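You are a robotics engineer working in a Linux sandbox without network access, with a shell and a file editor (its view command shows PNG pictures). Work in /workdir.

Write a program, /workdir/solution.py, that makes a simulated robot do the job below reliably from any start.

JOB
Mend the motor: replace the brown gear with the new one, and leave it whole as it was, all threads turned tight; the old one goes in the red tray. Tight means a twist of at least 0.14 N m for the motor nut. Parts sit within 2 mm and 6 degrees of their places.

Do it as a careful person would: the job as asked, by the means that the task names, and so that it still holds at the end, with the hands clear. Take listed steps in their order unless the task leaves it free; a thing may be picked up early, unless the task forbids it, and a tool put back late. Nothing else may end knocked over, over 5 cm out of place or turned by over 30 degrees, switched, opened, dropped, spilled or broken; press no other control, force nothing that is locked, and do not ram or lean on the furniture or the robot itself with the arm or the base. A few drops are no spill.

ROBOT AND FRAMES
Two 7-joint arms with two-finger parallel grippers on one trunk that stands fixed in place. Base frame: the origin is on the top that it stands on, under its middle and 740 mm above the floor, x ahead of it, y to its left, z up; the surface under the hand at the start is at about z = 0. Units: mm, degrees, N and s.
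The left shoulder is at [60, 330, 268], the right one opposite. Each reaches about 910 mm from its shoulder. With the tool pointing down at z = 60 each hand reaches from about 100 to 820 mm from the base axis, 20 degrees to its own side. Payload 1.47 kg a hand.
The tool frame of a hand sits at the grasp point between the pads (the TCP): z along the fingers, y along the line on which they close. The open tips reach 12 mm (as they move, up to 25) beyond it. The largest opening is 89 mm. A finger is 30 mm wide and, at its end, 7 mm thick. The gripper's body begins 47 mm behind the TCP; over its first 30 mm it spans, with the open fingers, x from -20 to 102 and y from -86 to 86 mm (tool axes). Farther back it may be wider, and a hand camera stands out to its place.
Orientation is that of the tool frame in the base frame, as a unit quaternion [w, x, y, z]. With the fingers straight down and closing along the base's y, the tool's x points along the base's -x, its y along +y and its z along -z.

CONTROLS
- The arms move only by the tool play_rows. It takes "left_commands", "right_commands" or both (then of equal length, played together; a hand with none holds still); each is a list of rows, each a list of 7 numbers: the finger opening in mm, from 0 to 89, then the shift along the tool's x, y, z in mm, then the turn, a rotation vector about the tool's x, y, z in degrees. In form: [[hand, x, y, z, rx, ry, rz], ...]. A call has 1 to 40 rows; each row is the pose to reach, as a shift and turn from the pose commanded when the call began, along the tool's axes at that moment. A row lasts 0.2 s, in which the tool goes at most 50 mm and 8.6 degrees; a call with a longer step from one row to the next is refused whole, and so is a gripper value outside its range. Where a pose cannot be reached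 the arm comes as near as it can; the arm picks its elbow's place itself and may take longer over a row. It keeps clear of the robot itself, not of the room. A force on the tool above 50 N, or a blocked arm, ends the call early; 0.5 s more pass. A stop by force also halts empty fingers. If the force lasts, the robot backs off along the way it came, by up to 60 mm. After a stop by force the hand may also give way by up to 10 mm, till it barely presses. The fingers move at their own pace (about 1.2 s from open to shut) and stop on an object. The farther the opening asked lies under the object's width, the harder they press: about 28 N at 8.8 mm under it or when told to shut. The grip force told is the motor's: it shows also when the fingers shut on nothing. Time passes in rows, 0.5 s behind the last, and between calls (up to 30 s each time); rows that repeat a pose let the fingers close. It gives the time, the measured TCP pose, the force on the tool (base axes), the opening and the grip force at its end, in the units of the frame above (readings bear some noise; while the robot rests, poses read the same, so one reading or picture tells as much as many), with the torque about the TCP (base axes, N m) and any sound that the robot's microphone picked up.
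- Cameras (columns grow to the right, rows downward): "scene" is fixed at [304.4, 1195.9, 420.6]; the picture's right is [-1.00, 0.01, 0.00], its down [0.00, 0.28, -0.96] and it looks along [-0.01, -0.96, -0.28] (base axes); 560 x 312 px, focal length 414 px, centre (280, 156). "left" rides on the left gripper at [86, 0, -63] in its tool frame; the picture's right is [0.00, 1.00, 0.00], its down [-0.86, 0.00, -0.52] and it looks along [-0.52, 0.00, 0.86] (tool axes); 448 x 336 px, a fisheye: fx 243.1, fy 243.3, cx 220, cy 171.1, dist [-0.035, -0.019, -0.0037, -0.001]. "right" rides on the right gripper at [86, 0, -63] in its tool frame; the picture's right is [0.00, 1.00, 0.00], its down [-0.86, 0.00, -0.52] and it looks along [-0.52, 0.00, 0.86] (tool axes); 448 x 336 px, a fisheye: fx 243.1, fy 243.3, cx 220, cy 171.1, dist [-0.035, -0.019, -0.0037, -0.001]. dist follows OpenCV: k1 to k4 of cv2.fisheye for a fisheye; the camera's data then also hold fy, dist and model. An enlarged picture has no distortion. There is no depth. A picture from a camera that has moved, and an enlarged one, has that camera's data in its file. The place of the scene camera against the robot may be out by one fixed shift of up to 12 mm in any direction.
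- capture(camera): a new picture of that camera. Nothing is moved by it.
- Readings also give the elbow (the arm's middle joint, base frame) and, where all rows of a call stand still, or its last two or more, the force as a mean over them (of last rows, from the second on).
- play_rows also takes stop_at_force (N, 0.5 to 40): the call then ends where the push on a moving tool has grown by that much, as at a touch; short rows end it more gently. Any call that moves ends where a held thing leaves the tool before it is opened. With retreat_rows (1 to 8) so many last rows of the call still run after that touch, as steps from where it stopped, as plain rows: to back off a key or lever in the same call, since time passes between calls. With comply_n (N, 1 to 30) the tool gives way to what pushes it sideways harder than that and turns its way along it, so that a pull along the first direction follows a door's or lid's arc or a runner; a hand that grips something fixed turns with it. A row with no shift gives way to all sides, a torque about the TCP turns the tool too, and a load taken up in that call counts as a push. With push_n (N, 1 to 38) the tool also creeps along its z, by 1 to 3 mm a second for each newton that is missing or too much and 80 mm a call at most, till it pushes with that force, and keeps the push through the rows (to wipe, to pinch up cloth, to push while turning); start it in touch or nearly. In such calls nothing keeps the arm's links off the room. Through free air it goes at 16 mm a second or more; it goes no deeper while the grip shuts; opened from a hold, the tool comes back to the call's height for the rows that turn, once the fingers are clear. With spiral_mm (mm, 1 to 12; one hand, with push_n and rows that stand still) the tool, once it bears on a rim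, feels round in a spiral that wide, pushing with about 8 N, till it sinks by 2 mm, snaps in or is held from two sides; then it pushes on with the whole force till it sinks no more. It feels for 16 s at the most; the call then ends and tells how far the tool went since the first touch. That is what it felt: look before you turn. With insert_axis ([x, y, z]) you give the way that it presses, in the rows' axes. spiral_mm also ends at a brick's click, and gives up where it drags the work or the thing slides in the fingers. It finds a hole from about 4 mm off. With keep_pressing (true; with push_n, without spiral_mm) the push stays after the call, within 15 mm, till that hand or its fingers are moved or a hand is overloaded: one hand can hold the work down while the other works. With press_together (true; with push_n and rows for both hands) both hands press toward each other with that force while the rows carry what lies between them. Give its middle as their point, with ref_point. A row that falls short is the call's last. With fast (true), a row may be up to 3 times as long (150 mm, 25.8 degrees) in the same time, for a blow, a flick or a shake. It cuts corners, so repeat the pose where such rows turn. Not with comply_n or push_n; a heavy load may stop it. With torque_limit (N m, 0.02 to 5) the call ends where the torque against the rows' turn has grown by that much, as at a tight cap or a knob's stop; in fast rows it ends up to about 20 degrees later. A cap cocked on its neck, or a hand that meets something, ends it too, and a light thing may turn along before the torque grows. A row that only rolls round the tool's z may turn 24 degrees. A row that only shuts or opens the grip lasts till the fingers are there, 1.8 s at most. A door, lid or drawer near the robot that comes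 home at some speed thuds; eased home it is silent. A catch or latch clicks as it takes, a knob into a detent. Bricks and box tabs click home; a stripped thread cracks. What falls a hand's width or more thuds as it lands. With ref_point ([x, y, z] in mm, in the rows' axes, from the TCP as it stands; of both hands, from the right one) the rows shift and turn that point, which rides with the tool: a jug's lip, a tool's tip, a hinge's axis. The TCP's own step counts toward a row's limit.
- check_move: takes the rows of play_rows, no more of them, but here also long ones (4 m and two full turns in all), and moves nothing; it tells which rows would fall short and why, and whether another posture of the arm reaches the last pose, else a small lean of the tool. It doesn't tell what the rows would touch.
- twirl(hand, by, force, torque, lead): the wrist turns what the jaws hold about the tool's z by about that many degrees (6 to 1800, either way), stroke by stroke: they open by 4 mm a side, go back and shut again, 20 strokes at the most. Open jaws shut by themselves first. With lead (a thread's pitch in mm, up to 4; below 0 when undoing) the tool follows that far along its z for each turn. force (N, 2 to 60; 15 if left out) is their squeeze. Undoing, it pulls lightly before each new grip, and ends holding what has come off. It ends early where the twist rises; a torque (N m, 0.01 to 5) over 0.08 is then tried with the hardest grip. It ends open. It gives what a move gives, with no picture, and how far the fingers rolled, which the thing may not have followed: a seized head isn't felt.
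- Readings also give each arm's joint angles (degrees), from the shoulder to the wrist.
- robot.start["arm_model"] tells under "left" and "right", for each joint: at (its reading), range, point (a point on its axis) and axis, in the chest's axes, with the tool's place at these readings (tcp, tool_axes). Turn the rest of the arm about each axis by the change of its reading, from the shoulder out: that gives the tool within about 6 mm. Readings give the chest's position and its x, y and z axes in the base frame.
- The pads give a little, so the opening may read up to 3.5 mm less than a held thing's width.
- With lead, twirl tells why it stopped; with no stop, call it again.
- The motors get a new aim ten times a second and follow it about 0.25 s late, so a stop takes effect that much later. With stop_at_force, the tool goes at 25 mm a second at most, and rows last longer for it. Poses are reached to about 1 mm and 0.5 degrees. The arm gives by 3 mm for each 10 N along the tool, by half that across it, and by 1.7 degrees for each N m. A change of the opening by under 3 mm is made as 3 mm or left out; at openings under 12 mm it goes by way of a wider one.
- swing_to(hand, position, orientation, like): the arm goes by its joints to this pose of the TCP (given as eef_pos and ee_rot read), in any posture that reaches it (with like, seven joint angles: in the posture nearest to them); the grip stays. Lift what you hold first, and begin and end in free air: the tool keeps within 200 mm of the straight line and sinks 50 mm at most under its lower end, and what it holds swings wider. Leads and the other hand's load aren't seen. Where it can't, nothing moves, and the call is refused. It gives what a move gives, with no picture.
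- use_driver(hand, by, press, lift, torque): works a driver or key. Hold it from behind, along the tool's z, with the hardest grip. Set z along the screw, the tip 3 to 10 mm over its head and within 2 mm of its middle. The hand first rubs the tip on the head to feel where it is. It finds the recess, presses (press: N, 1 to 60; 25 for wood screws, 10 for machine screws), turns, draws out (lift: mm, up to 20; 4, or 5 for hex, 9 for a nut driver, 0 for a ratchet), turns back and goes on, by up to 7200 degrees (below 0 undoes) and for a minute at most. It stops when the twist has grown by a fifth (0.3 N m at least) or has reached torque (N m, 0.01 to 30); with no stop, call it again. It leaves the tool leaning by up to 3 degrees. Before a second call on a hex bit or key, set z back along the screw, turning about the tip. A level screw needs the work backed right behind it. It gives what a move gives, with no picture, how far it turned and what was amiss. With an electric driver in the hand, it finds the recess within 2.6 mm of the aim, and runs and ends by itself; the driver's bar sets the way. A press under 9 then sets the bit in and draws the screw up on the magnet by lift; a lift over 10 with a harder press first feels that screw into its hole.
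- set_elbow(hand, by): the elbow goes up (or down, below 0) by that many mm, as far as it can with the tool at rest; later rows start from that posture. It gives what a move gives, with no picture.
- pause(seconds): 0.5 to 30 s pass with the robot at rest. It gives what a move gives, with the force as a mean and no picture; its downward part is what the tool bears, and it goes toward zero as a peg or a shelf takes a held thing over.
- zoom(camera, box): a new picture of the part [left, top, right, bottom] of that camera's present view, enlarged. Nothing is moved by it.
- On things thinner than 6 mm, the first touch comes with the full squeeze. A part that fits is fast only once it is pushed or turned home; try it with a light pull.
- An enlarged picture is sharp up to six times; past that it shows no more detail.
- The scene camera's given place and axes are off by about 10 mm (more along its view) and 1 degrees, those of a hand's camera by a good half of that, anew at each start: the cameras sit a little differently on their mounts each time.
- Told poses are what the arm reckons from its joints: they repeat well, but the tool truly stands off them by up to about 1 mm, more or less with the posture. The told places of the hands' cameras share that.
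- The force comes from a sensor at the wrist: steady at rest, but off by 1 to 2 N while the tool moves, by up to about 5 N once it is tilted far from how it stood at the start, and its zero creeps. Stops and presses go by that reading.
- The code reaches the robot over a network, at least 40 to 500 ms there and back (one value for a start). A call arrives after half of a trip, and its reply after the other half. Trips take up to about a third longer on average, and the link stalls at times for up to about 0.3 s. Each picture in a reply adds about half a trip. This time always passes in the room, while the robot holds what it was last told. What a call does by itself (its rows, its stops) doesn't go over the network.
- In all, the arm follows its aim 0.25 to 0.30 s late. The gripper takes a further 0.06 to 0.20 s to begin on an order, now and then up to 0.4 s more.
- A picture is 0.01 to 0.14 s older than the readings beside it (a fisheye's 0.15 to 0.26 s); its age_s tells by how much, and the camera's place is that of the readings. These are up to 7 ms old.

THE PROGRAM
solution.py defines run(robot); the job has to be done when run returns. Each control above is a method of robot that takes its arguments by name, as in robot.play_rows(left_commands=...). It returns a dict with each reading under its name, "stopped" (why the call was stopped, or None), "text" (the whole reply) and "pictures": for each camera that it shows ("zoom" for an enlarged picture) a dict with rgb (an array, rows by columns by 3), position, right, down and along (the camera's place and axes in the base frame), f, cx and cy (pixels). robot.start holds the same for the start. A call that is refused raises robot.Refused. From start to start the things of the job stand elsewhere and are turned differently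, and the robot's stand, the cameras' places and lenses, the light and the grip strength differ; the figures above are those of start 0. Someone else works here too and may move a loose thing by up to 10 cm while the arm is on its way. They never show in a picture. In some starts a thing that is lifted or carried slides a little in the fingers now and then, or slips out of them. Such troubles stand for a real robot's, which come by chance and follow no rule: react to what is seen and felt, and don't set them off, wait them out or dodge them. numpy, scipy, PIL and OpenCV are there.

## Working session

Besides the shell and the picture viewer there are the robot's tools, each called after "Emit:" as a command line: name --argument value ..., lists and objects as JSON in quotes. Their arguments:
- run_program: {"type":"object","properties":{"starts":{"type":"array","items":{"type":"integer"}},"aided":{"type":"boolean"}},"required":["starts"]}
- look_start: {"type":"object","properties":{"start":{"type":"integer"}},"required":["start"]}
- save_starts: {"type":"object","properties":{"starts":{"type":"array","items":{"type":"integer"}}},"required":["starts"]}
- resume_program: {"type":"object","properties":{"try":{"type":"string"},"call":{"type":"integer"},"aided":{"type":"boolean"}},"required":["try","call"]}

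Start 0 reads:
t: 0.0
left_eef_pos: [357.2, 525.9, 393.1]
left_ee_rot: [0.001, 0.0, 1.0, 0.0]
left_wrist_force: [0.1, 0.1, -0.1]
left_moment: [-0.01, 0.01, 0.0]
left_gripper_width: 88.9
left_grip_force: 0.1
left_joint angles: [-50.4, -22.9, 12.8, 111.6, 5.0, 90.8, 141.4]
left_elbow: [26.1, 271.0, 558.0]
right_eef_pos: [315.3, 57.8, 415.6]
right_ee_rot: [0.0, 0.0, 1.0, 0.0]
right_wrist_force: [0.1, 0.0, -0.2]
right_moment: [0.0, 0.01, 0.0]
right_gripper_width: 88.9
right_grip_force: 0.2
right_joint angles: [52.4, 0.0, 4.3, 86.0, 0.0, 94.1, -123.3]
right_elbow: [89.0, -285.9, 560.9]
chest position: [-0.1, 0.1, 267.9]
chest axes: [[1.0, 0.0, 0.0], [0.0, 1.0, 0.0], [0.0, 0.0, 1.0]]
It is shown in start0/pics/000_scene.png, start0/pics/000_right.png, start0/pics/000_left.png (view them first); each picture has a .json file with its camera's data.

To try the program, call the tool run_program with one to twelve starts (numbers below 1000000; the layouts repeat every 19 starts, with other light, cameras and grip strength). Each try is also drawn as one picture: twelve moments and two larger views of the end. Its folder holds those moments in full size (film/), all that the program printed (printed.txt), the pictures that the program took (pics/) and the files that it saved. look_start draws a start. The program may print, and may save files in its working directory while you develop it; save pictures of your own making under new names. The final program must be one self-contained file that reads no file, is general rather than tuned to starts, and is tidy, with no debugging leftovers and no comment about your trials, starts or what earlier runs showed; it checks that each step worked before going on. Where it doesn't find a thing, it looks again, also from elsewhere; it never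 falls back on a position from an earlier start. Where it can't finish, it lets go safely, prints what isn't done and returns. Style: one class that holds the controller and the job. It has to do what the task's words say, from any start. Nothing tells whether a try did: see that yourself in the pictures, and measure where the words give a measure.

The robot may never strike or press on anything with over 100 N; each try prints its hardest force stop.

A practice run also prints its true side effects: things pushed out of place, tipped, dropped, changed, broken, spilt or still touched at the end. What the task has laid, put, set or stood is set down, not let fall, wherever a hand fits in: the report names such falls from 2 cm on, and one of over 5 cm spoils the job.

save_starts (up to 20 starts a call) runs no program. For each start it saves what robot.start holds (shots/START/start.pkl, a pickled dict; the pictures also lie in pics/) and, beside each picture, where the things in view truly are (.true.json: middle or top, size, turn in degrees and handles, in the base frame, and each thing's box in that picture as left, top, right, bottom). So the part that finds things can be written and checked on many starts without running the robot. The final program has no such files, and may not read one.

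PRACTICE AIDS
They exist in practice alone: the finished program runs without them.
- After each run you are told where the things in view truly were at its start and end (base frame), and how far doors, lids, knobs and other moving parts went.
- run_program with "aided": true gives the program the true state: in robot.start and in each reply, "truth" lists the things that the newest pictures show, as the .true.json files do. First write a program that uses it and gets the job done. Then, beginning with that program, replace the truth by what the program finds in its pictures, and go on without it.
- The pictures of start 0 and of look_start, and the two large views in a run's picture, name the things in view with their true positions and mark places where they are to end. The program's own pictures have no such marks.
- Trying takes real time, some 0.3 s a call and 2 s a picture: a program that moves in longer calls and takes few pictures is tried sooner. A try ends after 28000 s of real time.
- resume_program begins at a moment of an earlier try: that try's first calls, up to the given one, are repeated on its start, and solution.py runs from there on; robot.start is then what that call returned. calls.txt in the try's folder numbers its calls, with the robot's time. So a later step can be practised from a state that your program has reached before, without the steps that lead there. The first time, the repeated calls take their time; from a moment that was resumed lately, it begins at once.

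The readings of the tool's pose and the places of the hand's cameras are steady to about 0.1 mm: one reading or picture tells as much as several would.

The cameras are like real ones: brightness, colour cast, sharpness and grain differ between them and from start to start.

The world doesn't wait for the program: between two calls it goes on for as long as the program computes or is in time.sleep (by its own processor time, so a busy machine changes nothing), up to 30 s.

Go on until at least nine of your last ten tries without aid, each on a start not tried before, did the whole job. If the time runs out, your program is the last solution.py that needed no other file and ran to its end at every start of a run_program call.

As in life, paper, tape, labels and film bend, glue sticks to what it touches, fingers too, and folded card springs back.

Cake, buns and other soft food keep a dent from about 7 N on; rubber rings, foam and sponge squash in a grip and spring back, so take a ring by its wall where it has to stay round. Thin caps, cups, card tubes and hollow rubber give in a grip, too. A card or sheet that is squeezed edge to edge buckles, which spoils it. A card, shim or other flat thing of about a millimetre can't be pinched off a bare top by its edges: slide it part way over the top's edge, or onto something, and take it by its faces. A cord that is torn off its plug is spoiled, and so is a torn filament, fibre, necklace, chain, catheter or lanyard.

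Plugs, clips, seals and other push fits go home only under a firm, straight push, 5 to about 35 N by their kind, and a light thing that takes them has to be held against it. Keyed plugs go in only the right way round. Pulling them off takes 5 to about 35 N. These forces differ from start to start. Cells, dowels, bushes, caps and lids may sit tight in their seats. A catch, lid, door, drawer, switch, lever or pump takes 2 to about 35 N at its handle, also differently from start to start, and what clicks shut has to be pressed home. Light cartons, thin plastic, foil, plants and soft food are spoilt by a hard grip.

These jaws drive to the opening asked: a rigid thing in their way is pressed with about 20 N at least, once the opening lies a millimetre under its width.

```bash
cd /workdir; ls -laR . | head -60; cat start0/pics/*.json; nproc; free -g; python3 -c "import sys, numpy, scipy, cv2; print(sys.version, numpy.__version__, scipy.__version__, cv2.__version__)"
```

```text
.:
total 16
drwxr-xr-x  4 agent agent 4096 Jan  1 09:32 .
drwxr-xr-x 22 root  root  4096 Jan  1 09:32 ..
drwxr-xr-x  2 agent agent 4096 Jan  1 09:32 pics
drwxr-xr-x  3 agent agent 4096 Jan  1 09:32 start0

./pics:
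total 8
drwxr-xr-x 2 agent agent 4096 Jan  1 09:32 .
drwxr-xr-x 4 agent agent 4096 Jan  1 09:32 ..

./start0:
total 12
drwxr-xr-x 3 agent agent 4096 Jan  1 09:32 .
drwxr-xr-x 4 agent agent 4096 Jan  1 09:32 ..
drwxr-xr-x 2 agent agent 4096 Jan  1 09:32 pics

./start0/pics:
total 820
drwxr-xr-x 2 agent agent   4096 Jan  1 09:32 .
drwxr-xr-x 3 agent agent   4096 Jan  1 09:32 ..
-rw-r--r-- 1 agent agent    269 Jan  1  1970 000_left.json
-rw-r--r-- 1 agent agent 254409 Jan  1  1970 000_left.png
-rw-r--r-- 1 agent agent    268 Jan  1  1970 000_right.json
-rw-r--r-- 1 agent agent 266006 Jan  1  1970 000_right.png
-rw-r--r-- 1 agent agent    192 Jan  1  1970 000_scene.json
-rw-r--r-- 1 agent agent 292152 Jan  1  1970 000_scene.png
{"position": [270.3, 526.4, 455.3], "right": [0.0003, 1.0, -0.0012], "down": [0.8549, 0.0004, 0.5186], "along": [0.5186, -0.0011, -0.8549], "f": 243.1, "cx": 220.0, "cy": 171.1, "fy": 243.3, "dist": [-0.035, -0.019, -0.0037, -0.001], "model": "fisheye", "age_s": 0.217}{"position": [229.2, 58.8, 479.8], "right": [0.0005, 1.0, -0.0011], "down": [0.8557, 0.0002, 0.5174], "along": [0.5174, -0.0013, -0.8557], "f": 243.1, "cx": 220.0, "cy": 171.1, "fy": 243.3, "dist": [-0.035, -0.019, -0.0037, -0.001], "model": "fisheye", "age_s": 0.208}{"position": [304.4, 1195.9, 420.6], "right": [-1.0, 0.0072, 0.0], "down": [0.002, 0.2791, -0.9603], "along": [-0.0069, -0.9602, -0.2791], "f": 413.7, "cx": 280.0, "cy": 156.0, "age_s": 0.039}2
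               total        used        free      shared  buff/cache   available
Mem:               3           0           3           0           0           3
Swap:              0           0           0
3.13.15 (main, Aug  5 2026, 12:25:43) [GCC 15.3.0] 2.3.5 1.16.1 4.12.0
```

View /workdir/start0/pics/000_scene.png

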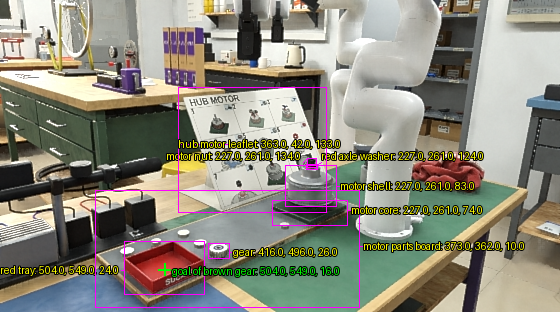

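View /workdir/start0/pics/000_right.png

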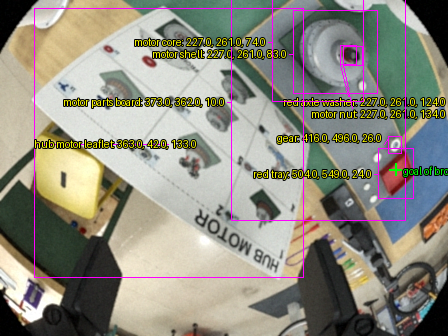

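View /workdir/start0/pics/000_left.png

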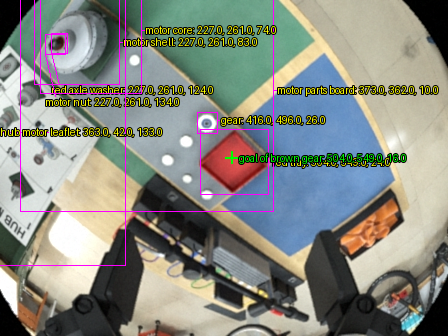

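Emit:
save_starts --starts '[0,1,2,3,4,5,6,7,8,9,10,11,12,13,14,15,16,17,18]'

```text
shots/0: start.pkl, pics/000_scene.true.json, pics/000_right.true.json, pics/000_left.true.json
shots/1: start.pkl, pics/000_scene.true.json, pics/000_right.true.json, pics/000_left.true.json
shots/2: start.pkl, pics/000_scene.true.json, pics/000_right.true.json, pics/000_left.true.json
shots/3: start.pkl, pics/000_scene.true.json, pics/000_right.true.json, pics/000_left.true.json
shots/4: start.pkl, pics/000_scene.true.json, pics/000_right.true.json, pics/000_left.true.json
shots/5: start.pkl, pics/000_scene.true.json, pics/000_right.true.json, pics/000_left.true.json
shots/6: start.pkl, pics/000_scene.true.json, pics/000_right.true.json, pics/000_left.true.json
shots/7: start.pkl, pics/000_scene.true.json, pics/000_right.true.json, pics/000_left.true.json
shots/8: start.pkl, pics/000_scene.true.json, pics/000_right.true.json, pics/000_left.true.json
shots/9: start.pkl, pics/000_scene.true.json, pics/000_right.true.json, pics/000_left.true.json
shots/10: start.pkl, pics/000_scene.true.json, pics/000_right.true.json, pics/000_left.true.json
shots/11: start.pkl, pics/000_scene.true.json, pics/000_right.true.json, pics/000_left.true.json
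shots/12: start.pkl, pics/000_scene.true.json, pics/000_right.true.json, pics/000_left.true.json
shots/13: start.pkl, pics/000_scene.true.json, pics/000_right.true.json, pics/000_left.true.json
shots/14: start.pkl, pics/000_scene.true.json, pics/000_right.true.json, pics/000_left.true.json
shots/15: start.pkl, pics/000_scene.true.json, pics/000_right.true.json, pics/000_left.true.json
shots/16: start.pkl, pics/000_scene.true.json, pics/000_right.true.json, pics/000_left.true.json
shots/17: start.pkl, pics/000_scene.true.json, pics/000_right.true.json, pics/000_left.true.json
shots/18: start.pkl, pics/000_scene.true.json, pics/000_right.true.json, pics/000_left.true.json
```

```bash
cd /workdir; ls -R shots/0; cat shots/0/pics/000_left.true.json; echo; cat shots/0/pics/000_scene.true.json; echo; python3 -c "
import pickle
d=pickle.load(open('shots/0/start.pkl','rb'))
for k,v in d.items():
    if k=='pictures':
        for c,p in v.items(): print(c,{kk:(vv if kk!='rgb' else vv.shape) for kk,vv in p.items()})
    else: print(k,repr(v))
"
```

```text
shots/0:
pics
start.pkl

shots/0/pics:
000_left.json
000_left.png
000_left.true.json
000_right.json
000_right.png
000_right.true.json
000_scene.json
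000_scene.png
000_scene.true.json
{"time_s": 0.0, "things": [{"name": "gear", "centre": [416.0, 496.0, 26.0], "size": [38.0, 38.0, 12.0], "yaw": -135.0, "tilt": 0, "foot_top_z": [20.0, 32.0], "box": [197, 112, 217, 133]}, {"name": "motor shell", "centre": [227.0, 261.0, 83.0], "size": [120.0, 117.0, 78.0], "yaw": -135.0, "tilt": 0, "foot_top_z": [44.0, 122.0], "box": [34, -5, 119, 84]}, {"name": "red axle washer", "centre": [227.0, 261.0, 124.0], "size": [25.0, 25.0, 5.0], "yaw": -135.0, "tilt": 0, "foot_top_z": [122.0, 127.0], "box": [51, 33, 67, 53]}, {"name": "motor nut", "centre": [227.0, 261.0, 134.0], "size": [19.0, 22.0, 15.0], "yaw": -135.0, "tilt": 0, "foot_top_z": [127.0, 142.0], "box": [45, 34, 65, 54]}, {"name": "red tray", "top": [504.0, 549.0, 16.0], "size": [92.0, 92.0], "yaw": -135.0}, {"name": "hub motor leaflet", "centre": [363.0, 42.0, 133.0], "size": [420.0, 193.0, 265.0], "yaw": -134.0, "tilt": 0, "foot_top_z": [0.0, 265.0], "box": [-28, -4, 125, 265]}, {"name": "red tray", "centre": [504.0, 549.0, 24.0], "size": [100.0, 100.0, 24.0], "yaw": -135.0, "tilt": 0, "foot_top_z": [12.0, 36.0], "box": [200, 129, 268, 194]}, {"name": "motor parts board", "centre": [373.0, 362.0, 10.0], "size": [580.0, 200.0, 20.0], "yaw": -135.0, "tilt": 0, "foot_top_z": [0.0, 20.0], "box": [20, -35, 273, 211]}, {"name": "motor core", "centre": [227.0, 261.0, 74.0], "size": [140.0, 124.0, 124.0], "yaw": -135.0, "tilt": 0, "foot_top_z": [12.0, 137.0], "box": [40, -16, 141, 93]}]}
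{"time_s": 0.0, "things": [{"name": "gear", "centre": [416.0, 496.0, 26.0], "size": [38.0, 38.0, 12.0], "yaw": -135.0, "tilt": 0, "foot_top_z": [20.0, 32.0], "box": [208, 243, 229, 258]}, {"name": "motor shell", "centre": [227.0, 261.0, 83.0], "size": [120.0, 117.0, 78.0], "yaw": -135.0, "tilt": 0, "foot_top_z": [44.0, 122.0], "box": [285, 165, 336, 206]}, {"name": "red axle washer", "centre": [227.0, 261.0, 124.0], "size": [25.0, 25.0, 5.0], "yaw": -135.0, "tilt": 0, "foot_top_z": [122.0, 127.0], "box": [306, 164, 317, 169]}, {"name": "motor nut", "centre": [227.0, 261.0, 134.0], "size": [19.0, 22.0, 15.0], "yaw": -135.0, "tilt": 0, "foot_top_z": [127.0, 142.0], "box": [307, 158, 316, 167]}, {"name": "red tray", "top": [504.0, 549.0, 16.0], "size": [92.0, 92.0], "yaw": -135.0}, {"name": "hub motor leaflet", "centre": [363.0, 42.0, 133.0], "size": [420.0, 193.0, 265.0], "yaw": -134.0, "tilt": 0, "foot_top_z": [0.0, 265.0], "box": [178, 87, 326, 212]}, {"name": "red tray", "centre": [504.0, 549.0, 24.0], "size": [100.0, 100.0, 24.0], "yaw": -135.0, "tilt": 0, "foot_top_z": [12.0, 36.0], "box": [124, 241, 204, 294]}, {"name": "motor parts board", "centre": [373.0, 362.0, 10.0], "size": [580.0, 200.0, 20.0], "yaw": -135.0, "tilt": 0, "foot_top_z": [0.0, 20.0], "box": [95, 190, 359, 307]}, {"name": "motor core", "centre": [227.0, 261.0, 74.0], "size": [140.0, 124.0, 124.0], "yaw": -135.0, "tilt": 0, "foot_top_z": [12.0, 137.0], "box": [272, 200, 347, 225]}]}
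stopped None
text 't: 0.0\nleft_eef_pos: [357.2, 525.9, 393.1]\nleft_ee_rot: [0.001, 0.0, 1.0, 0.0]\nleft_wrist_force: [0.1, 0.1, -0.1]\nleft_moment: [-0.01, 0.01, 0.0]\nleft_gripper_width: 88.9\nleft_grip_force: 0.1\nleft_joint angles: [-50.4, -22.9, 12.8, 111.6, 5.0, 90.8, 141.4]\nleft_elbow: [26.1, 271.0, 558.0]\nright_eef_pos: [315.3, 57.8, 415.6]\nright_ee_rot: [0.0, 0.0, 1.0, 0.0]\nright_wrist_force: [0.1, 0.0, -0.2]\nright_moment: [0.0, 0.01, 0.0]\nright_gripper_width: 88.9\nright_grip_force: 0.2\nright_joint angles: [52.4, 0.0, 4.3, 86.0, 0.0, 94.1, -123.3]\nright_elbow: [89.0, -285.9, 560.9]\nchest position: [-0.1, 0.1, 267.9]\nchest axes: [[1.0, 0.0, 0.0], [0.0, 1.0, 0.0], [0.0, 0.0, 1.0]]'
t 0.0
left_eef_pos [357.2, 525.9, 393.1]
left_ee_rot [0.001, 0.0, 1.0, 0.0]
left_wrist_force [0.1, 0.1, -0.1]
left_moment [-0.01, 0.01, 0.0]
left_gripper_width 88.9
left_grip_force 0.1
left_joint angles [-50.4, -22.9, 12.8, 111.6, 5.0, 90.8, 141.4]
left_elbow [26.1, 271.0, 558.0]
right_eef_pos [315.3, 57.8, 415.6]
right_ee_rot [0.0, 0.0, 1.0, 0.0]
right_wrist_force [0.1, 0.0, -0.2]
right_moment [0.0, 0.01, 0.0]
right_gripper_width 88.9
right_grip_force 0.2
right_joint angles [52.4, 0.0, 4.3, 86.0, 0.0, 94.1, -123.3]
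right_elbow [89.0, -285.9, 560.9]
chest position [-0.1, 0.1, 267.9]
chest axes [[1.0, 0.0, 0.0], [0.0, 1.0, 0.0], [0.0, 0.0, 1.0]]
scene {'position': array([ 304.4, 1195.9,  420.6]), 'right': array([-1.    ,  0.0072,  0.    ]), 'down': array([ 0.002 ,  0.2791, -0.9603]), 'along': array([-0.0069, -0.9602, -0.2791]), 'f': 413.7, 'cx': 280.0, 'cy': 156.0, 'age_s': 0.039, 'rgb': (312, 560, 3)}
right {'position': array([229.2,  58.8, 479.8]), 'right': array([ 5.0e-04,  1.0e+00, -1.1e-03]), 'down': array([8.557e-01, 2.000e-04, 5.174e-01]), 'along': array([ 0.5174, -0.0013, -0.8557]), 'f': 243.1, 'cx': 220.0, 'cy': 171.1, 'fy': 243.3, 'dist': array([-0.035 , -0.019 , -0.0037, -0.001 ]), 'model': 'fisheye', 'age_s': 0.208, 'rgb': (336, 448, 3)}
left {'position': array([270.3, 526.4, 455.3]), 'right': array([ 3.0e-04,  1.0e+00, -1.2e-03]), 'down': array([8.549e-01, 4.000e-04, 5.186e-01]), 'along': array([ 0.5186, -0.0011, -0.8549]), 'f': 243.1, 'cx': 220.0, 'cy': 171.1, 'fy': 243.3, 'dist': array([-0.035 , -0.019 , -0.0037, -0.001 ]), 'model': 'fisheye', 'age_s': 0.217, 'rgb': (336, 448, 3)}
arm_model {'left': {'at': [-50.45, -22.89, 12.75, 111.56, 5.01, 90.78, 141.39], 'range': [[-175.0, 175.0], [-116.0, 118.0], [-175.0, 175.0], [-3.0, 181.0], [-175.0, 175.0], [-95.0, 178.0], [-175.0, 175.0]], 'point': [[60.0, 330.0, 0.0], [60.0, 330.0, 0.0], [-12.6, 242.1, 270.0], [26.4, 271.1, 289.9], [297.3, 478.9, 371.9], [297.3, 478.9, 371.9], [356.9, 526.2, 275.0]], 'axis': [[0.0, 0.0, -1.0], [-0.7711, 0.6368, 0.0], [0.2477, 0.2999, -0.9213], [-0.6225, 0.7779, 0.0859], [-0.7814, -0.6238, -0.0142], [-0.6239, 0.7815, -0.0014], [-0.0013, 0.0008, 1.0]], 'slides': [False, False, False, False, False, False, False], 'tcp': [357.1, 526.1, 125.2], 'tool_axes': [[-1.0, 0.0001, -0.0013], [0.0001, 1.0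, -0.0008], [0.0013, -0.0008, -1.0]]}, 'right': {'at': [52.41, -0.02, 4.26, 85.96, -0.03, 94.09, -123.33], 'range': [[-175.0, 175.0], [-116.0, 118.0], [-175.0, 175.0], [-3.0, 181.0], [-175.0, 175.0], [-95.0, 178.0], [-175.0, 175.0]], 'point': [[60.0, -330.0, 0.0], [60.0, -330.0, 0.0], [60.0, -330.1, 293.0], [88.8, -286.2, 293.0], [273.5, -5.3, 394.6], [273.5, -5.3, 394.6], [315.3, 58.1, 297.5]], 'axis': [[0.0, 0.0, 1.0], [-0.7924, 0.61, 0.0], [-0.0002, -0.0002, 1.0], [-0.8355, 0.5495, 0.0], [0.5481, 0.8334, 0.0707], [-0.8355, 0.5495, -0.0005], [0.0, -0.0008, -1.0]], 'slides': [False, False, False, False, False, False, False], 'tcp': [315.3, 58.0, 147.7], 'tool_axes': [[-1.0, 0.0001, 0.0], [0.0001, 1.0, -0.0008], [0.0, -0.0008, -1.0]]}}
```

```bash
cd /workdir; python3 -c "
import pickle, json
for s in range(19):
    d=pickle.load(open(f'shots/{s}/start.pkl','rb'))
    print('==',s,d['left_eef_pos'],d['right_eef_pos'],d['chest position'] if 'chest position' in d else '', 'scene',d['pictures']['scene']['position'])
    seen={}
    for c in ['scene','left','right']:
        t=json.load(open(f'shots/{s}/pics/000_{c}.true.json'))
        t=t if isinstance(t,list) else t.get('things',t)
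        for o in t:
            seen.setdefault(o['name'],[o,[]])[1].append(c[0])
    for n,(o,cs) in seen.items():
        print('  ',n,cs,{k:v for k,v in o.items() if k not in('name','box')})
" | cut -c1-220 | head -120
```

```text
== 0 [357.2, 525.9, 393.1] [315.3, 57.8, 415.6] [-0.1, 0.1, 267.9] scene [ 304.4 1195.9  420.6]
   gear ['s', 'l', 'r'] {'centre': [416.0, 496.0, 26.0], 'size': [38.0, 38.0, 12.0], 'yaw': -135.0, 'tilt': 0, 'foot_top_z': [20.0, 32.0]}
   motor shell ['s', 'l', 'r'] {'centre': [227.0, 261.0, 83.0], 'size': [120.0, 117.0, 78.0], 'yaw': -135.0, 'tilt': 0, 'foot_top_z': [44.0, 122.0]}
   red axle washer ['s', 'l', 'r'] {'centre': [227.0, 261.0, 124.0], 'size': [25.0, 25.0, 5.0], 'yaw': -135.0, 'tilt': 0, 'foot_top_z': [122.0, 127.0]}
   motor nut ['s', 'l', 'r'] {'centre': [227.0, 261.0, 134.0], 'size': [19.0, 22.0, 15.0], 'yaw': -135.0, 'tilt': 0, 'foot_top_z': [127.0, 142.0]}
   red tray ['s', 's', 'l', 'l', 'r', 'r'] {'top': [504.0, 549.0, 16.0], 'size': [92.0, 92.0], 'yaw': -135.0}
   hub motor leaflet ['s', 'l', 'r'] {'centre': [363.0, 42.0, 133.0], 'size': [420.0, 193.0, 265.0], 'yaw': -134.0, 'tilt': 0, 'foot_top_z': [0.0, 265.0]}
   motor parts board ['s', 'l', 'r'] {'centre': [373.0, 362.0, 10.0], 'size': [580.0, 200.0, 20.0], 'yaw': -135.0, 'tilt': 0, 'foot_top_z': [0.0, 20.0]}
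   motor core ['s', 'l', 'r'] {'centre': [227.0, 261.0, 74.0], 'size': [140.0, 124.0, 124.0], 'yaw': -135.0, 'tilt': 0, 'foot_top_z': [12.0, 137.0]}
== 1 [393.7, 505.5, 337.1] [315.2, 57.8, 384.3] [-0.1, 0.0, 268.1] scene [ 302.9 1141.   451.3]
   gear ['s', 'l', 'r'] {'centre': [416.0, 426.0, 26.0], 'size': [38.0, 38.0, 12.0], 'yaw': -135.0, 'tilt': 0, 'foot_top_z': [20.0, 32.0]}
   motor shell ['s', 'l', 'r'] {'centre': [227.0, 190.0, 83.0], 'size': [120.0, 117.0, 78.0], 'yaw': -135.0, 'tilt': 0, 'foot_top_z': [44.0, 122.0]}
   red axle washer ['s', 'l', 'r'] {'centre': [227.0, 190.0, 124.0], 'size': [25.0, 25.0, 5.0], 'yaw': -135.0, 'tilt': 0, 'foot_top_z': [122.0, 127.0]}
   motor nut ['s', 'l', 'r'] {'centre': [227.0, 190.0, 134.0], 'size': [19.0, 22.0, 15.0], 'yaw': -135.0, 'tilt': 0, 'foot_top_z': [127.0, 142.0]}
   red tray ['s', 's', 'l', 'l', 'r', 'r'] {'top': [504.0, 479.0, 16.0], 'size': [92.0, 92.0], 'yaw': -135.0}
   hub motor leaflet ['s', 'l', 'r'] {'centre': [441.0, 59.0, 133.0], 'size': [420.0, 193.0, 265.0], 'yaw': -134.0, 'tilt': 0, 'foot_top_z': [0.0, 265.0]}
   motor core ['s', 'l', 'r'] {'centre': [227.0, 190.0, 74.0], 'size': [140.0, 124.0, 124.0], 'yaw': -135.0, 'tilt': 0, 'foot_top_z': [12.0, 137.0]}
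   motor parts board ['s', 'l', 'r'] {'centre': [373.0, 291.0, 10.0], 'size': [580.0, 200.0, 20.0], 'yaw': -135.0, 'tilt': 0, 'foot_top_z': [0.0, 20.0]}
== 2 [381.8, 527.4, 393.0] [392.3, 13.2, 369.2] [-0.1, 0.0, 268.0] scene [ 492.4 1078.3  423.5]
   gear ['s', 'l', 'r'] {'centre': [416.0, 426.0, 26.0], 'size': [38.0, 38.0, 12.0], 'yaw': -135.0, 'tilt': 0, 'foot_top_z': [20.0, 32.0]}
   motor shell ['s', 'l', 'r'] {'centre': [227.0, 190.0, 83.0], 'size': [120.0, 117.0, 78.0], 'yaw': -135.0, 'tilt': 0, 'foot_top_z': [44.0, 122.0]}
   red axle washer ['s', 'l', 'r'] {'centre': [227.0, 190.0, 124.0], 'size': [25.0, 25.0, 5.0], 'yaw': -135.0, 'tilt': 0, 'foot_top_z': [122.0, 127.0]}
   motor nut ['s', 'l', 'r'] {'centre': [227.0, 190.0, 134.0], 'size': [19.0, 22.0, 15.0], 'yaw': -135.0, 'tilt': 0, 'foot_top_z': [127.0, 142.0]}
   red tray ['s', 's', 'l', 'l', 'r', 'r'] {'top': [504.0, 479.0, 16.0], 'size': [92.0, 92.0], 'yaw': -135.0}
   hub motor leaflet ['s', 'l', 'r'] {'centre': [435.0, 57.0, 133.0], 'size': [420.0, 193.0, 265.0], 'yaw': -135.0, 'tilt': 0, 'foot_top_z': [0.0, 265.0]}
   motor core ['s', 'l', 'r'] {'centre': [227.0, 190.0, 74.0], 'size': [140.0, 124.0, 124.0], 'yaw': -135.0, 'tilt': 0, 'foot_top_z': [12.0, 137.0]}
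== 3 [362.7, 460.4, 381.4] [462.7, 4.7, 318.7] [0.0, 0.1, 268.0] scene [ 489.6 1063.8  398.6]
   gear ['s', 'l', 'r'] {'centre': [416.0, 426.0, 26.0], 'size': [38.0, 38.0, 12.0], 'yaw': -135.0, 'tilt': 0, 'foot_top_z': [20.0, 32.0]}
   motor shell ['s', 'l', 'r'] {'centre': [227.0, 190.0, 83.0], 'size': [120.0, 117.0, 78.0], 'yaw': -135.0, 'tilt': 0, 'foot_top_z': [44.0, 122.0]}
   red axle washer ['s', 'l', 'r'] {'centre': [227.0, 190.0, 124.0], 'size': [25.0, 25.0, 5.0], 'yaw': -135.0, 'tilt': 0, 'foot_top_z': [122.0, 127.0]}
   motor nut ['s', 'l', 'r'] {'centre': [227.0, 190.0, 134.0], 'size': [19.0, 22.0, 15.0], 'yaw': -135.0, 'tilt': 0, 'foot_top_z': [127.0, 142.0]}
   red tray ['s', 's', 'l', 'l', 'r', 'r'] {'top': [504.0, 479.0, 16.0], 'size': [92.0, 92.0], 'yaw': -135.0}
   hub motor leaflet ['s', 'l', 'r'] {'centre': [446.0, 43.0, 133.0], 'size': [420.0, 193.0, 265.0], 'yaw': -134.0, 'tilt': 0, 'foot_top_z': [0.0, 265.0]}
   motor parts board ['s', 'l', 'r'] {'centre': [373.0, 291.0, 10.0], 'size': [580.0, 200.0, 20.0], 'yaw': -135.0, 'tilt': 0, 'foot_top_z': [0.0, 20.0]}
   motor core ['s', 'l', 'r'] {'centre': [227.0, 190.0, 74.0], 'size': [140.0, 124.0, 124.0], 'yaw': -135.0, 'tilt': 0, 'foot_top_z': [12.0, 137.0]}
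== 4 [348.3, 536.1, 358.5] [315.1, 58.3, 415.8] [-0.0, 0.0, 268.1] scene [ 387.9 1213.2  464.9]
   gear ['s', 'l', 'r'] {'centre': [451.0, 532.0, 26.0], 'size': [38.0, 38.0, 12.0], 'yaw': -135.0, 'tilt': 0, 'foot_top_z': [20.0, 32.0]}
   motor shell ['s', 'l', 'r'] {'centre': [262.0, 296.0, 83.0], 'size': [120.0, 117.0, 78.0], 'yaw': -135.0, 'tilt': 0, 'foot_top_z': [44.0, 122.0]}
   red axle washer ['s', 'l', 'r'] {'centre': [262.0, 296.0, 124.0], 'size': [25.0, 25.0, 5.0], 'yaw': -135.0, 'tilt': 0, 'foot_top_z': [122.0, 127.0]}
   motor nut ['s', 'l', 'r'] {'centre': [262.0, 296.0, 134.0], 'size': [19.0, 22.0, 15.0], 'yaw': -135.0, 'tilt': 0, 'foot_top_z': [127.0, 142.0]}
   red tray ['s', 's', 'l', 'l', 'r', 'r'] {'top': [539.0, 585.0, 16.0], 'size': [92.0, 92.0], 'yaw': -135.0}
   hub motor leaflet ['s', 'l', 'r'] {'centre': [412.0, 98.0, 133.0], 'size': [420.0, 193.0, 265.0], 'yaw': -135.0, 'tilt': 0, 'foot_top_z': [0.0, 265.0]}
   motor parts board ['s', 'l', 'r'] {'centre': [409.0, 398.0, 10.0], 'size': [580.0, 200.0, 20.0], 'yaw': -135.0, 'tilt': 0, 'foot_top_z': [0.0, 20.0]}
   motor core ['s', 'l', 'r'] {'centre': [262.0, 296.0, 74.0], 'size': [140.0, 124.0, 124.0], 'yaw': -135.0, 'tilt': 0, 'foot_top_z': [12.0, 137.0]}
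== 5 [340.9, 504.4, 396.0] [317.1, 47.0, 424.9] [-0.1, 0.0, 268.0] scene [ 682.  1096.6  398.6]
   gear ['s', 'l', 'r'] {'centre': [486.0, 426.0, 26.0], 'size': [38.0, 38.0, 12.0], 'yaw': -135.0, 'tilt': 0, 'foot_top_z': [20.0, 32.0]}
   motor shell ['s', 'l', 'r'] {'centre': [298.0, 190.0, 83.0], 'size': [120.0, 117.0, 78.0], 'yaw': -135.0, 'tilt': 0, 'foot_top_z': [44.0, 122.0]}
   red axle washer ['s', 'l', 'r'] {'centre': [298.0, 190.0, 124.0], 'size': [25.0, 25.0, 5.0], 'yaw': -135.0, 'tilt': 0, 'foot_top_z': [122.0, 127.0]}
   motor nut ['s', 'l', 'r'] {'centre': [298.0, 190.0, 134.0], 'size': [19.0, 22.0, 15.0], 'yaw': -135.0, 'tilt': 0, 'foot_top_z': [127.0, 142.0]}
   red tray ['s', 's', 'l', 'l', 'r', 'r'] {'top': [575.0, 479.0, 16.0], 'size': [92.0, 92.0], 'yaw': -135.0}
   hub motor leaflet ['s', 'l', 'r'] {'centre': [501.0, 34.0, 133.0], 'size': [420.0, 193.0, 265.0], 'yaw': -135.0, 'tilt': 0, 'foot_top_z': [0.0, 265.0]}
   motor core ['s', 'l', 'r'] {'centre': [298.0, 190.0, 74.0], 'size': [140.0, 124.0, 124.0], 'yaw': -135.0, 'tilt': 0, 'foot_top_z': [12.0, 137.0]}
== 6 [381.8, 494.7, 405.5] [317.2, 47.3, 372.3] [-0.1, -0.0, 267.9] scene [ 555.6 1183.1  515.1]
   gear ['s', 'l', 'r'] {'centre': [451.0, 532.0, 26.0], 'size': [38.0, 38.0, 12.0], 'yaw': -135.0, 'tilt': 0, 'foot_top_z': [20.0, 32.0]}
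   motor shell ['s', 'l', 'r'] {'centre': [262.0, 296.0, 83.0], 'size': [120.0, 117.0, 78.0], 'yaw': -135.0, 'tilt': 0, 'foot_top_z': [44.0, 122.0]}
   red axle washer ['s', 'l', 'r'] {'centre': [262.0, 296.0, 124.0], 'size': [25.0, 25.0, 5.0], 'yaw': -135.0, 'tilt': 0, 'foot_top_z': [122.0, 127.0]}
   motor nut ['s', 'l', 'r'] {'centre': [262.0, 296.0, 134.0], 'size': [19.0, 22.0, 15.0], 'yaw': -135.0, 'tilt': 0, 'foot_top_z': [127.0, 142.0]}
   red tray ['s', 's', 'l', 'l', 'r', 'r'] {'top': [539.0, 585.0, 16.0], 'size': [92.0, 92.0], 'yaw': -135.0}
   hub motor leaflet ['s', 'l', 'r'] {'centre': [486.0, 171.0, 133.0], 'size': [420.0, 193.0, 265.0], 'yaw': -135.0, 'tilt': 0, 'foot_top_z': [0.0, 265.0]}
   motor parts board ['s', 'l', 'r'] {'centre': [409.0, 398.0, 10.0], 'size': [580.0, 200.0, 20.0], 'yaw': -135.0, 'tilt': 0, 'foot_top_z': [0.0, 20.0]}
   motor core ['s', 'l', 'r'] {'centre': [262.0, 296.0, 74.0], 'size': [140.0, 124.0, 124.0], 'yaw': -135.0, 'tilt': 0, 'foot_top_z': [12.0, 137.0]}
== 7 [422.5, 452.1, 367.3] [317.2, 44.3, 409.5] [0.1, 0.1, 267.8] scene [ 701.4 1163.5  460.5]
   gear ['s', 'l', 'r'] {'centre': [451.0, 532.0, 26.0], 'size': [38.0, 38.0, 12.0], 'yaw': -135.0, 'tilt': 0, 'foot_top_z': [20.0, 32.0]}
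   motor shell ['s', 'l', 'r'] {'centre': [262.0, 296.0, 83.0], 'size': [120.0, 117.0, 78.0], 'yaw': -135.0, 'tilt': 0, 'foot_top_z': [44.0, 122.0]}
   red axle washer ['s', 'l', 'r'] {'centre': [262.0, 296.0, 124.0], 'size': [25.0, 25.0, 5.0], 'yaw': -135.0, 'tilt': 0, 'foot_top_z': [122.0, 127.0]}
   motor nut ['s', 'l', 'r'] {'centre': [262.0, 296.0, 134.0], 'size': [19.0, 22.0, 15.0], 'yaw': -135.0, 'tilt': 0, 'foot_top_z': [127.0, 142.0]}
   red tray ['s', 's', 'l', 'l', 'r', 'r'] {'top': [539.0, 585.0, 16.0], 'size': [92.0, 92.0], 'yaw': -135.0}
   motor parts board ['s', 'l', 'r'] {'centre': [409.0, 398.0, 10.0], 'size': [580.0, 200.0, 20.0], 'yaw': -135.0, 'tilt': 0, 'foot_top_z': [0.0, 20.0]}
   hub motor leaflet ['s', 'l', 'r'] {'centre': [471.0, 155.0, 133.0], 'size': [420.0, 193.0, 265.0], 'yaw': -135.0, 'tilt': 0, 'foot_top_z': [0.0, 265.0]}
   motor core ['s', 'l', 'r'] {'centre': [262.0, 296.0, 74.0], 'size': [140.0, 124.0, 124.0], 'yaw': -135.0, 'tilt': 0, 'foot_top_z': [12.0, 137.0]}
== 8 [375.4, 488.6, 365.3] [314.3, 58.9, 386.1] [0.1, -0.0, 268.2] scene [ 510.8 1119.9  420.2]
   gear ['s', 'l', 'r'] {'centre': [416.0, 426.0, 26.0], 'size': [38.0, 38.0, 12.0], 'yaw': -135.0, 'tilt': 0, 'foot_top_z': [20.0, 32.0]}
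   motor shell ['s', 'l', 'r'] {'centre': [227.0, 190.0, 83.0], 'size': [120.0, 117.0, 78.0], 'yaw': -135.0, 'tilt': 0, 'foot_top_z': [44.0, 122.0]}
   red axle washer ['s', 'l', 'r'] {'centre': [227.0, 190.0, 124.0], 'size': [25.0, 25.0, 5.0], 'yaw': -135.0, 'tilt': 0, 'foot_top_z': [122.0, 127.0]}
   motor nut ['s', 'l', 'r'] {'centre': [227.0, 190.0, 134.0], 'size': [19.0, 22.0, 15.0], 'yaw': -135.0, 'tilt': 0, 'foot_top_z': [127.0, 142.0]}
   red tray ['s', 's', 'l', 'l', 'r', 'r'] {'top': [504.0, 479.0, 16.0], 'size': [92.0, 92.0], 'yaw': -135.0}
   hub motor leaflet ['s', 'l', 'r'] {'centre': [435.0, 38.0, 133.0], 'size': [420.0, 193.0, 265.0], 'yaw': -137.0, 'tilt': 0, 'foot_top_z': [0.0, 265.0]}
   motor core ['s', 'l', 'r'] {'centre': [227.0, 190.0, 74.0], 'size': [140.0, 124.0, 124.0], 'yaw': -135.0, 'tilt': 0, 'foot_top_z': [12.0, 137.0]}
   motor parts board ['s', 'l', 'r'] {'centre': [373.0, 291.0, 10.0], 'size': [580.0, 200.0, 20.0], 'yaw': -135.0, 'tilt': 0, 'foot_top_z': [0.0, 20.0]}
== 9 [320.0, 431.7, 371.5] [387.1, 58.4, 339.7] [0.0, 0.1, 268.1] scene [-339.8  -70.7  402.3]
   gear ['s', 'l', 'r'] {'centre': [416.0, 426.0, 26.0], 'size': [38.0, 38.0, 12.0], 'yaw': -135.0, 'tilt': 0, 'foot_top_z': [20.0, 32.0]}
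   motor shell ['s', 'l', 'r'] {'centre': [227.0, 190.0, 83.0], 'size': [120.0, 117.0, 78.0], 'yaw': -135.0, 'tilt': 0, 'foot_top_z': [44.0, 122.0]}
   red axle washer ['s', 'l', 'r'] {'centre': [227.0, 190.0, 124.0], 'size': [25.0, 25.0, 5.0], 'yaw': -135.0, 'tilt': 0, 'foot_top_z': [122.0, 127.0]}
   motor nut ['s', 'l', 'r'] {'centre': [227.0, 190.0, 134.0], 'size': [19.0, 22.0, 15.0], 'yaw': -135.0, 'tilt': 0, 'foot_top_z': [127.0, 142.0]}
   red tray ['s', 's', 'l', 'l', 'r', 'r'] {'top': [504.0, 479.0, 16.0], 'size': [92.0, 92.0], 'yaw': -135.0}
   hub motor leaflet ['s', 'l', 'r'] {'centre': [436.0, 53.0, 133.0], 'size': [420.0, 193.0, 265.0], 'yaw': -135.0, 'tilt': 0, 'foot_top_z': [0.0, 265.0]}
   motor core ['s', 'l', 'r'] {'centre': [227.0, 190.0, 74.0], 'size': [140.0, 124.0, 124.0], 'yaw': -135.0, 'tilt': 0, 'foot_top_z': [12.0, 137.0]}
   motor parts board ['s', 'l', 'r'] {'centre': [373.0, 291.0, 10.0], 'size': [580.0, 200.0, 20.0], 'yaw': -135.0, 'tilt': 0, 'foot_top_z': [0.0, 20.0]}
== 10 [323.3, 460.5, 372.2] [317.0, 47.9, 388.5] [-0.1, 0.0, 268.0] scene [ 538.7 1092.4  495.5]
   gear ['s', 'l', 'r'] {'centre': [416.0, 426.0, 26.0], 'size': [38.0, 38.0, 12.0], 'yaw': -135.0, 'tilt': 0, 'foot_top_z': [20.0, 32.0]}
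   motor shell ['s', 'l', 'r'] {'centre': [227.0, 190.0, 83.0], 'size': [120.0, 117.0, 78.0], 'yaw': -135.0, 'tilt': 0, 'foot_top_z': [44.0, 122.0]}
   red axle washer ['s', 'l', 'r'] {'centre': [227.0, 190.0, 124.0], 'size': [25.0, 25.0, 5.0], 'yaw': -135.0, 'tilt': 0, 'foot_top_z': [122.0, 127.0]}
   motor nut ['s', 'l', 'r'] {'centre': [227.0, 190.0, 134.0], 'size': [19.0, 22.0, 15.0], 'yaw': -135.0, 'tilt': 0, 'foot_top_z': [127.0, 142.0]}
   red tray ['s', 's', 'l', 'l', 'r', 'r'] {'top': [504.0, 479.0, 16.0], 'size': [92.0, 92.0], 'yaw': -135.0}
   hub motor leaflet ['s', 'l', 'r'] {'centre': [466.0, 73.0, 133.0], 'size': [420.0, 193.0, 265.0], 'yaw': -135.0, 'tilt': 0, 'foot_top_z': [0.0, 265.0]}
   motor core ['s', 'l', 'r'] {'centre': [227.0, 190.0, 74.0], 'size': [140.0, 124.0, 124.0], 'yaw': -135.0, 'tilt': 0, 'foot_top_z': [12.0, 137.0]}
   motor parts board ['s', 'l', 'r'] {'centre': [373.0, 291.0, 10.0], 'size': [580.0, 200.0, 20.0], 'yaw': -135.0, 'tilt': 0, 'foot_top_z': [0.0, 20.0]}
== 11 [375.4, 517.2, 408.6] [316.3, 50.5, 388.8] [0.1, 0.0, 267.8] scene [-357.3  -76.9  418.3]
   gear ['s', 'l', 'r'] {'centre': [416.0, 426.0, 26.0], 'size': [38.0, 38.0, 12.0], 'yaw': -135.0, 'tilt': 0, 'foot_top_z': [20.0, 32.0]}
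   motor shell ['s', 'l', 'r'] {'centre': [227.0, 190.0, 83.0], 'size': [120.0, 117.0, 78.0], 'yaw': -135.0, 'tilt': 0, 'foot_top_z': [44.0, 122.0]}
   red axle washer ['s', 'l', 'r'] {'centre': [227.0, 190.0, 124.0], 'size': [25.0, 25.0, 5.0], 'yaw': -135.0, 'tilt': 0, 'foot_top_z': [122.0, 127.0]}
   motor nut ['s', 'l', 'r'] {'centre': [227.0, 190.0, 134.0], 'size': [19.0, 22.0, 15.0], 'yaw': -135.0, 'tilt': 0, 'foot_top_z': [127.0, 142.0]}
   red tray ['s', 's', 'l', 'l', 'r', 'r'] {'top': [504.0, 479.0, 16.0], 'size': [92.0, 92.0], 'yaw': -135.0}
   hub motor leaflet ['s', 'l', 'r'] {'centre': [437.0, 47.0, 133.0], 'size': [420.0, 193.0, 265.0], 'yaw': -135.0, 'tilt': 0, 'foot_top_z': [0.0, 265.0]}
   motor core ['s', 'l', 'r'] {'centre': [227.0, 190.0, 74.0], 'size': [140.0, 124.0, 124.0], 'yaw': -135.0, 'tilt': 0, 'foot_top_z': [12.0, 137.0]}
== 12 [354.8, 459.4, 394.2] [317.4, 38.5, 408.7] [-0.1, -0.2, 268.0] scene [ 584.3 1116.1  482.8]
   gear ['s', 'l', 'r'] {'centre': [416.0, 497.0, 26.0], 'size': [38.0, 38.0, 12.0], 'yaw': -135.0, 'tilt': 0, 'foot_top_z': [20.0, 32.0]}
   motor shell ['s', 'l', 'r'] {'centre': [227.0, 261.0, 83.0], 'size': [120.0, 117.0, 78.0], 'yaw': -135.0, 'tilt': 0, 'foot_top_z': [44.0, 122.0]}
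   red axle washer ['s', 'l', 'r'] {'centre': [227.0, 261.0, 124.0], 'size': [25.0, 25.0, 5.0], 'yaw': -135.0, 'tilt': 0, 'foot_top_z': [122.0, 127.0]}
   motor nut ['s', 'l', 'r'] {'centre': [227.0, 261.0, 134.0], 'size': [19.0, 22.0, 15.0], 'yaw': -135.0, 'tilt': 0, 'foot_top_z': [127.0, 142.0]}
   red tray ['s', 's', 'l', 'l', 'r', 'r'] {'top': [504.0, 550.0, 16.0], 'size': [92.0, 92.0], 'yaw': -135.0}
   hub motor leaflet ['s', 'l', 'r'] {'centre': [400.0, 86.0, 133.0], 'size': [420.0, 193.0, 265.0], 'yaw': -136.0, 'tilt': 0, 'foot_top_z': [0.0, 265.0]}
   motor parts board ['s', 'l', 'r'] {'centre': [373.0, 362.0, 10.0], 'size': [580.0, 200.0, 20.0], 'yaw': -135.0, 'tilt': 0, 'foot_top_z': [0.0, 20.0]}
   motor core ['s', 'l', 'r'] {'centre': [227.0, 261.0, 74.0], 'size': [140.0, 124.0, 124.0], 'yaw': -135.0, 'tilt': 0, 'foot_top_z': [12.0, 137.0]}
== 13 [318.5, 389.8, 421.4] [318.3, 38.4, 409.6] [-0.1, -0.0, 268.0] scene [ 521.6 1223.   469.6]
   gear ['s', 'l', 'r'] {'centre': [451.0, 532.0, 26.0], 'size': [38.0, 38.0, 12.0], 'yaw': -135.0, 'tilt': 0, 'foot_top_z': [20.0, 32.0]}
   motor shell ['s', 'l', 'r'] {'centre': [262.0, 296.0, 83.0], 'size': [120.0, 117.0, 78.0], 'yaw': -135.0, 'tilt': 0, 'foot_top_z': [44.0, 122.0]}
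   red axle washer ['s', 'l', 'r'] {'centre': [262.0, 296.0, 124.0], 'size': [25.0, 25.0, 5.0], 'yaw': -135.0, 'tilt': 0, 'foot_top_z': [122.0, 127.0]}
   motor nut ['s', 'l', 'r'] {'centre': [262.0, 296.0, 134.0], 'size': [19.0, 22.0, 15.0], 'yaw': -135.0, 'tilt': 0, 'foot_top_z': [127.0, 142.0]}
   red tray ['s', 'l', 'r'] {'top': [539.0, 585.0, 16.0], 'size': [92.0, 92.0], 'yaw': -135.0}
```

```bash
cd /workdir; python3 -c "
import pickle, json
for s in range(19):
    d=pickle.load(open(f'shots/{s}/start.pkl','rb'))
    seen={}
    for c in ['scene','left','right']:
        t=json.load(open(f'shots/{s}/pics/000_{c}.true.json'))['things']
        for o in t:
            if 'centre' in o: seen[o['name']]=o
    print(s,'L',d['left_eef_pos'],'R',d['right_eef_pos'],'motor',seen['motor core']['centre'][:2],seen['motor core']['yaw'],'gear',seen['gear']['centre'][:2],'leaf',seen['hub motor leaflet']['centre'][:2], len(seen), d['left_joint angles'])
"
python3 -c "
from PIL import Image
for cam,(w,h),n in (('left',(448,336),4),('scene',(560,312),3)):
  for part,rng in enumerate((range(0,12),range(12,19))):
    rng=list(rng)
    im=Image.new('RGB',(w*n,h*((len(rng)+n-1)//n)))
    for i,s in enumerate(rng):
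        im.paste(Image.open(f'/workdir/shots/{s}/pics/000_{cam}.png'),((i%n)*w,(i//n)*h))
    im.save(f'/tmp/m_{cam}{part}.png')
"
```

```text
0 L [357.2, 525.9, 393.1] R [315.3, 57.8, 415.6] motor [227.0, 261.0] -135.0 gear [416.0, 496.0] leaf [363.0, 42.0] 8 [-50.4, -22.9, 12.8, 111.6, 5.0, 90.8, 141.4]
1 L [393.7, 505.5, 337.1] R [315.2, 57.8, 384.3] motor [227.0, 190.0] -135.0 gear [416.0, 426.0] leaf [441.0, 59.0] 8 [-44.5, -20.3, 13.8, 118.7, 4.7, 81.3, 147.5]
2 L [381.8, 527.4, 393.0] R [392.3, 13.2, 369.2] motor [227.0, 190.0] -135.0 gear [416.0, 426.0] leaf [435.0, 57.0] 7 [-61.0, -20.1, 23.1, 108.1, 7.7, 90.5, 141.0]
3 L [362.7, 460.4, 381.4] R [462.7, 4.7, 318.7] motor [227.0, 190.0] -135.0 gear [416.0, 426.0] leaf [446.0, 43.0] 8 [-56.5, -31.0, 23.1, 117.5, 11.7, 91.3, 143.9]
4 L [348.3, 536.1, 358.5] R [315.1, 58.3, 415.8] motor [262.0, 296.0] -135.0 gear [451.0, 532.0] leaf [412.0, 98.0] 8 [-52.2, -24.5, 12.9, 118.6, 5.3, 85.3, 139.0]
5 L [340.9, 504.4, 396.0] R [317.1, 47.0, 424.9] motor [298.0, 190.0] -135.0 gear [486.0, 426.0] leaf [501.0, 34.0] 7 [-55.2, -28.3, 16.4, 114.6, 7.7, 92.6, 139.7]
6 L [381.8, 494.7, 405.5] R [317.2, 47.3, 372.3] motor [262.0, 296.0] -135.0 gear [451.0, 532.0] leaf [486.0, 171.0] 8 [-58.0, -22.7, 23.2, 107.8, 8.5, 93.3, 143.9]
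7 L [422.5, 452.1, 367.3] R [317.2, 44.3, 409.5] motor [262.0, 296.0] -135.0 gear [451.0, 532.0] leaf [471.0, 155.0] 8 [-52.1, -20.7, 26.8, 112.2, 9.2, 86.5, 152.6]
8 L [375.4, 488.6, 365.3] R [314.3, 58.9, 386.1] motor [227.0, 190.0] -135.0 gear [416.0, 426.0] leaf [435.0, 38.0] 8 [-47.0, -24.9, 15.4, 117.4, 6.5, 86.6, 146.7]
9 L [320.0, 431.7, 371.5] R [387.1, 58.4, 339.7] motor [227.0, 190.0] -135.0 gear [416.0, 426.0] leaf [436.0, 53.0] 8 [-52.4, -40.9, 19.2, 125.7, 12.5, 93.5, 143.2]
10 L [323.3, 460.5, 372.2] R [317.0, 47.9, 388.5] motor [227.0, 190.0] -135.0 gear [416.0, 426.0] leaf [466.0, 73.0] 8 [-40.1, -35.3, 9.1, 124.1, 5.2, 90.9, 147.5]
11 L [375.4, 517.2, 408.6] R [316.3, 50.5, 388.8] motor [227.0, 190.0] -135.0 gear [416.0, 426.0] leaf [437.0, 47.0] 7 [-60.5, -21.5, 22.5, 106.6, 8.1, 93.4, 141.1]
12 L [354.8, 459.4, 394.2] R [317.4, 38.5, 408.7] motor [227.0, 261.0] -135.0 gear [416.0, 497.0] leaf [400.0, 86.0] 8 [-49.2, -30.3, 17.4, 116.1, 8.7, 93.0, 146.6]
13 L [318.5, 389.8, 421.4] R [318.3, 38.4, 409.6] motor [262.0, 296.0] -135.0 gear [451.0, 532.0] leaf [476.0, 167.0] 7 [-48.9, -41.0, 19.6, 116.7, 13.1, 102.3, 149.1]
14 L [322.4, 333.1, 393.0] R [318.3, 41.1, 400.2] motor [227.0, 190.0] -135.0 gear [416.0, 426.0] leaf [438.0, 44.0] 8 [68.8, -56.7, -32.6, 121.0, -28.5, 108.6, -140.3]
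15 L [397.3, 502.9, 320.8] R [391.6, 2.1, 390.0] motor [262.0, 296.0] -135.0 gear [451.0, 532.0] leaf [459.0, 140.0] 8 [-67.4, -24.0, 32.8, 120.9, 12.9, 79.8, 140.8]
16 L [350.4, 536.0, 343.1] R [385.5, 68.5, 351.1] motor [227.0, 190.0] -135.0 gear [416.0, 426.0] leaf [438.0, 40.0] 8 [-47.1, -24.1, 9.2, 121.1, 3.8, 82.7, 140.9]
17 L [351.8, 534.8, 348.9] R [462.8, 9.7, 338.5] motor [227.0, 261.0] -135.0 gear [416.0, 497.0] leaf [458.0, 135.0] 8 [-47.2, -23.8, 9.5, 119.8, 3.9, 83.8, 141.2]
18 L [374.0, 521.1, 341.4] R [462.8, 4.1, 365.7] motor [227.0, 190.0] -135.0 gear [416.0, 426.0] leaf [441.0, 39.0] 8 [-44.7, -22.0, 10.7, 119.6, 4.1, 82.0, 144.6]
```

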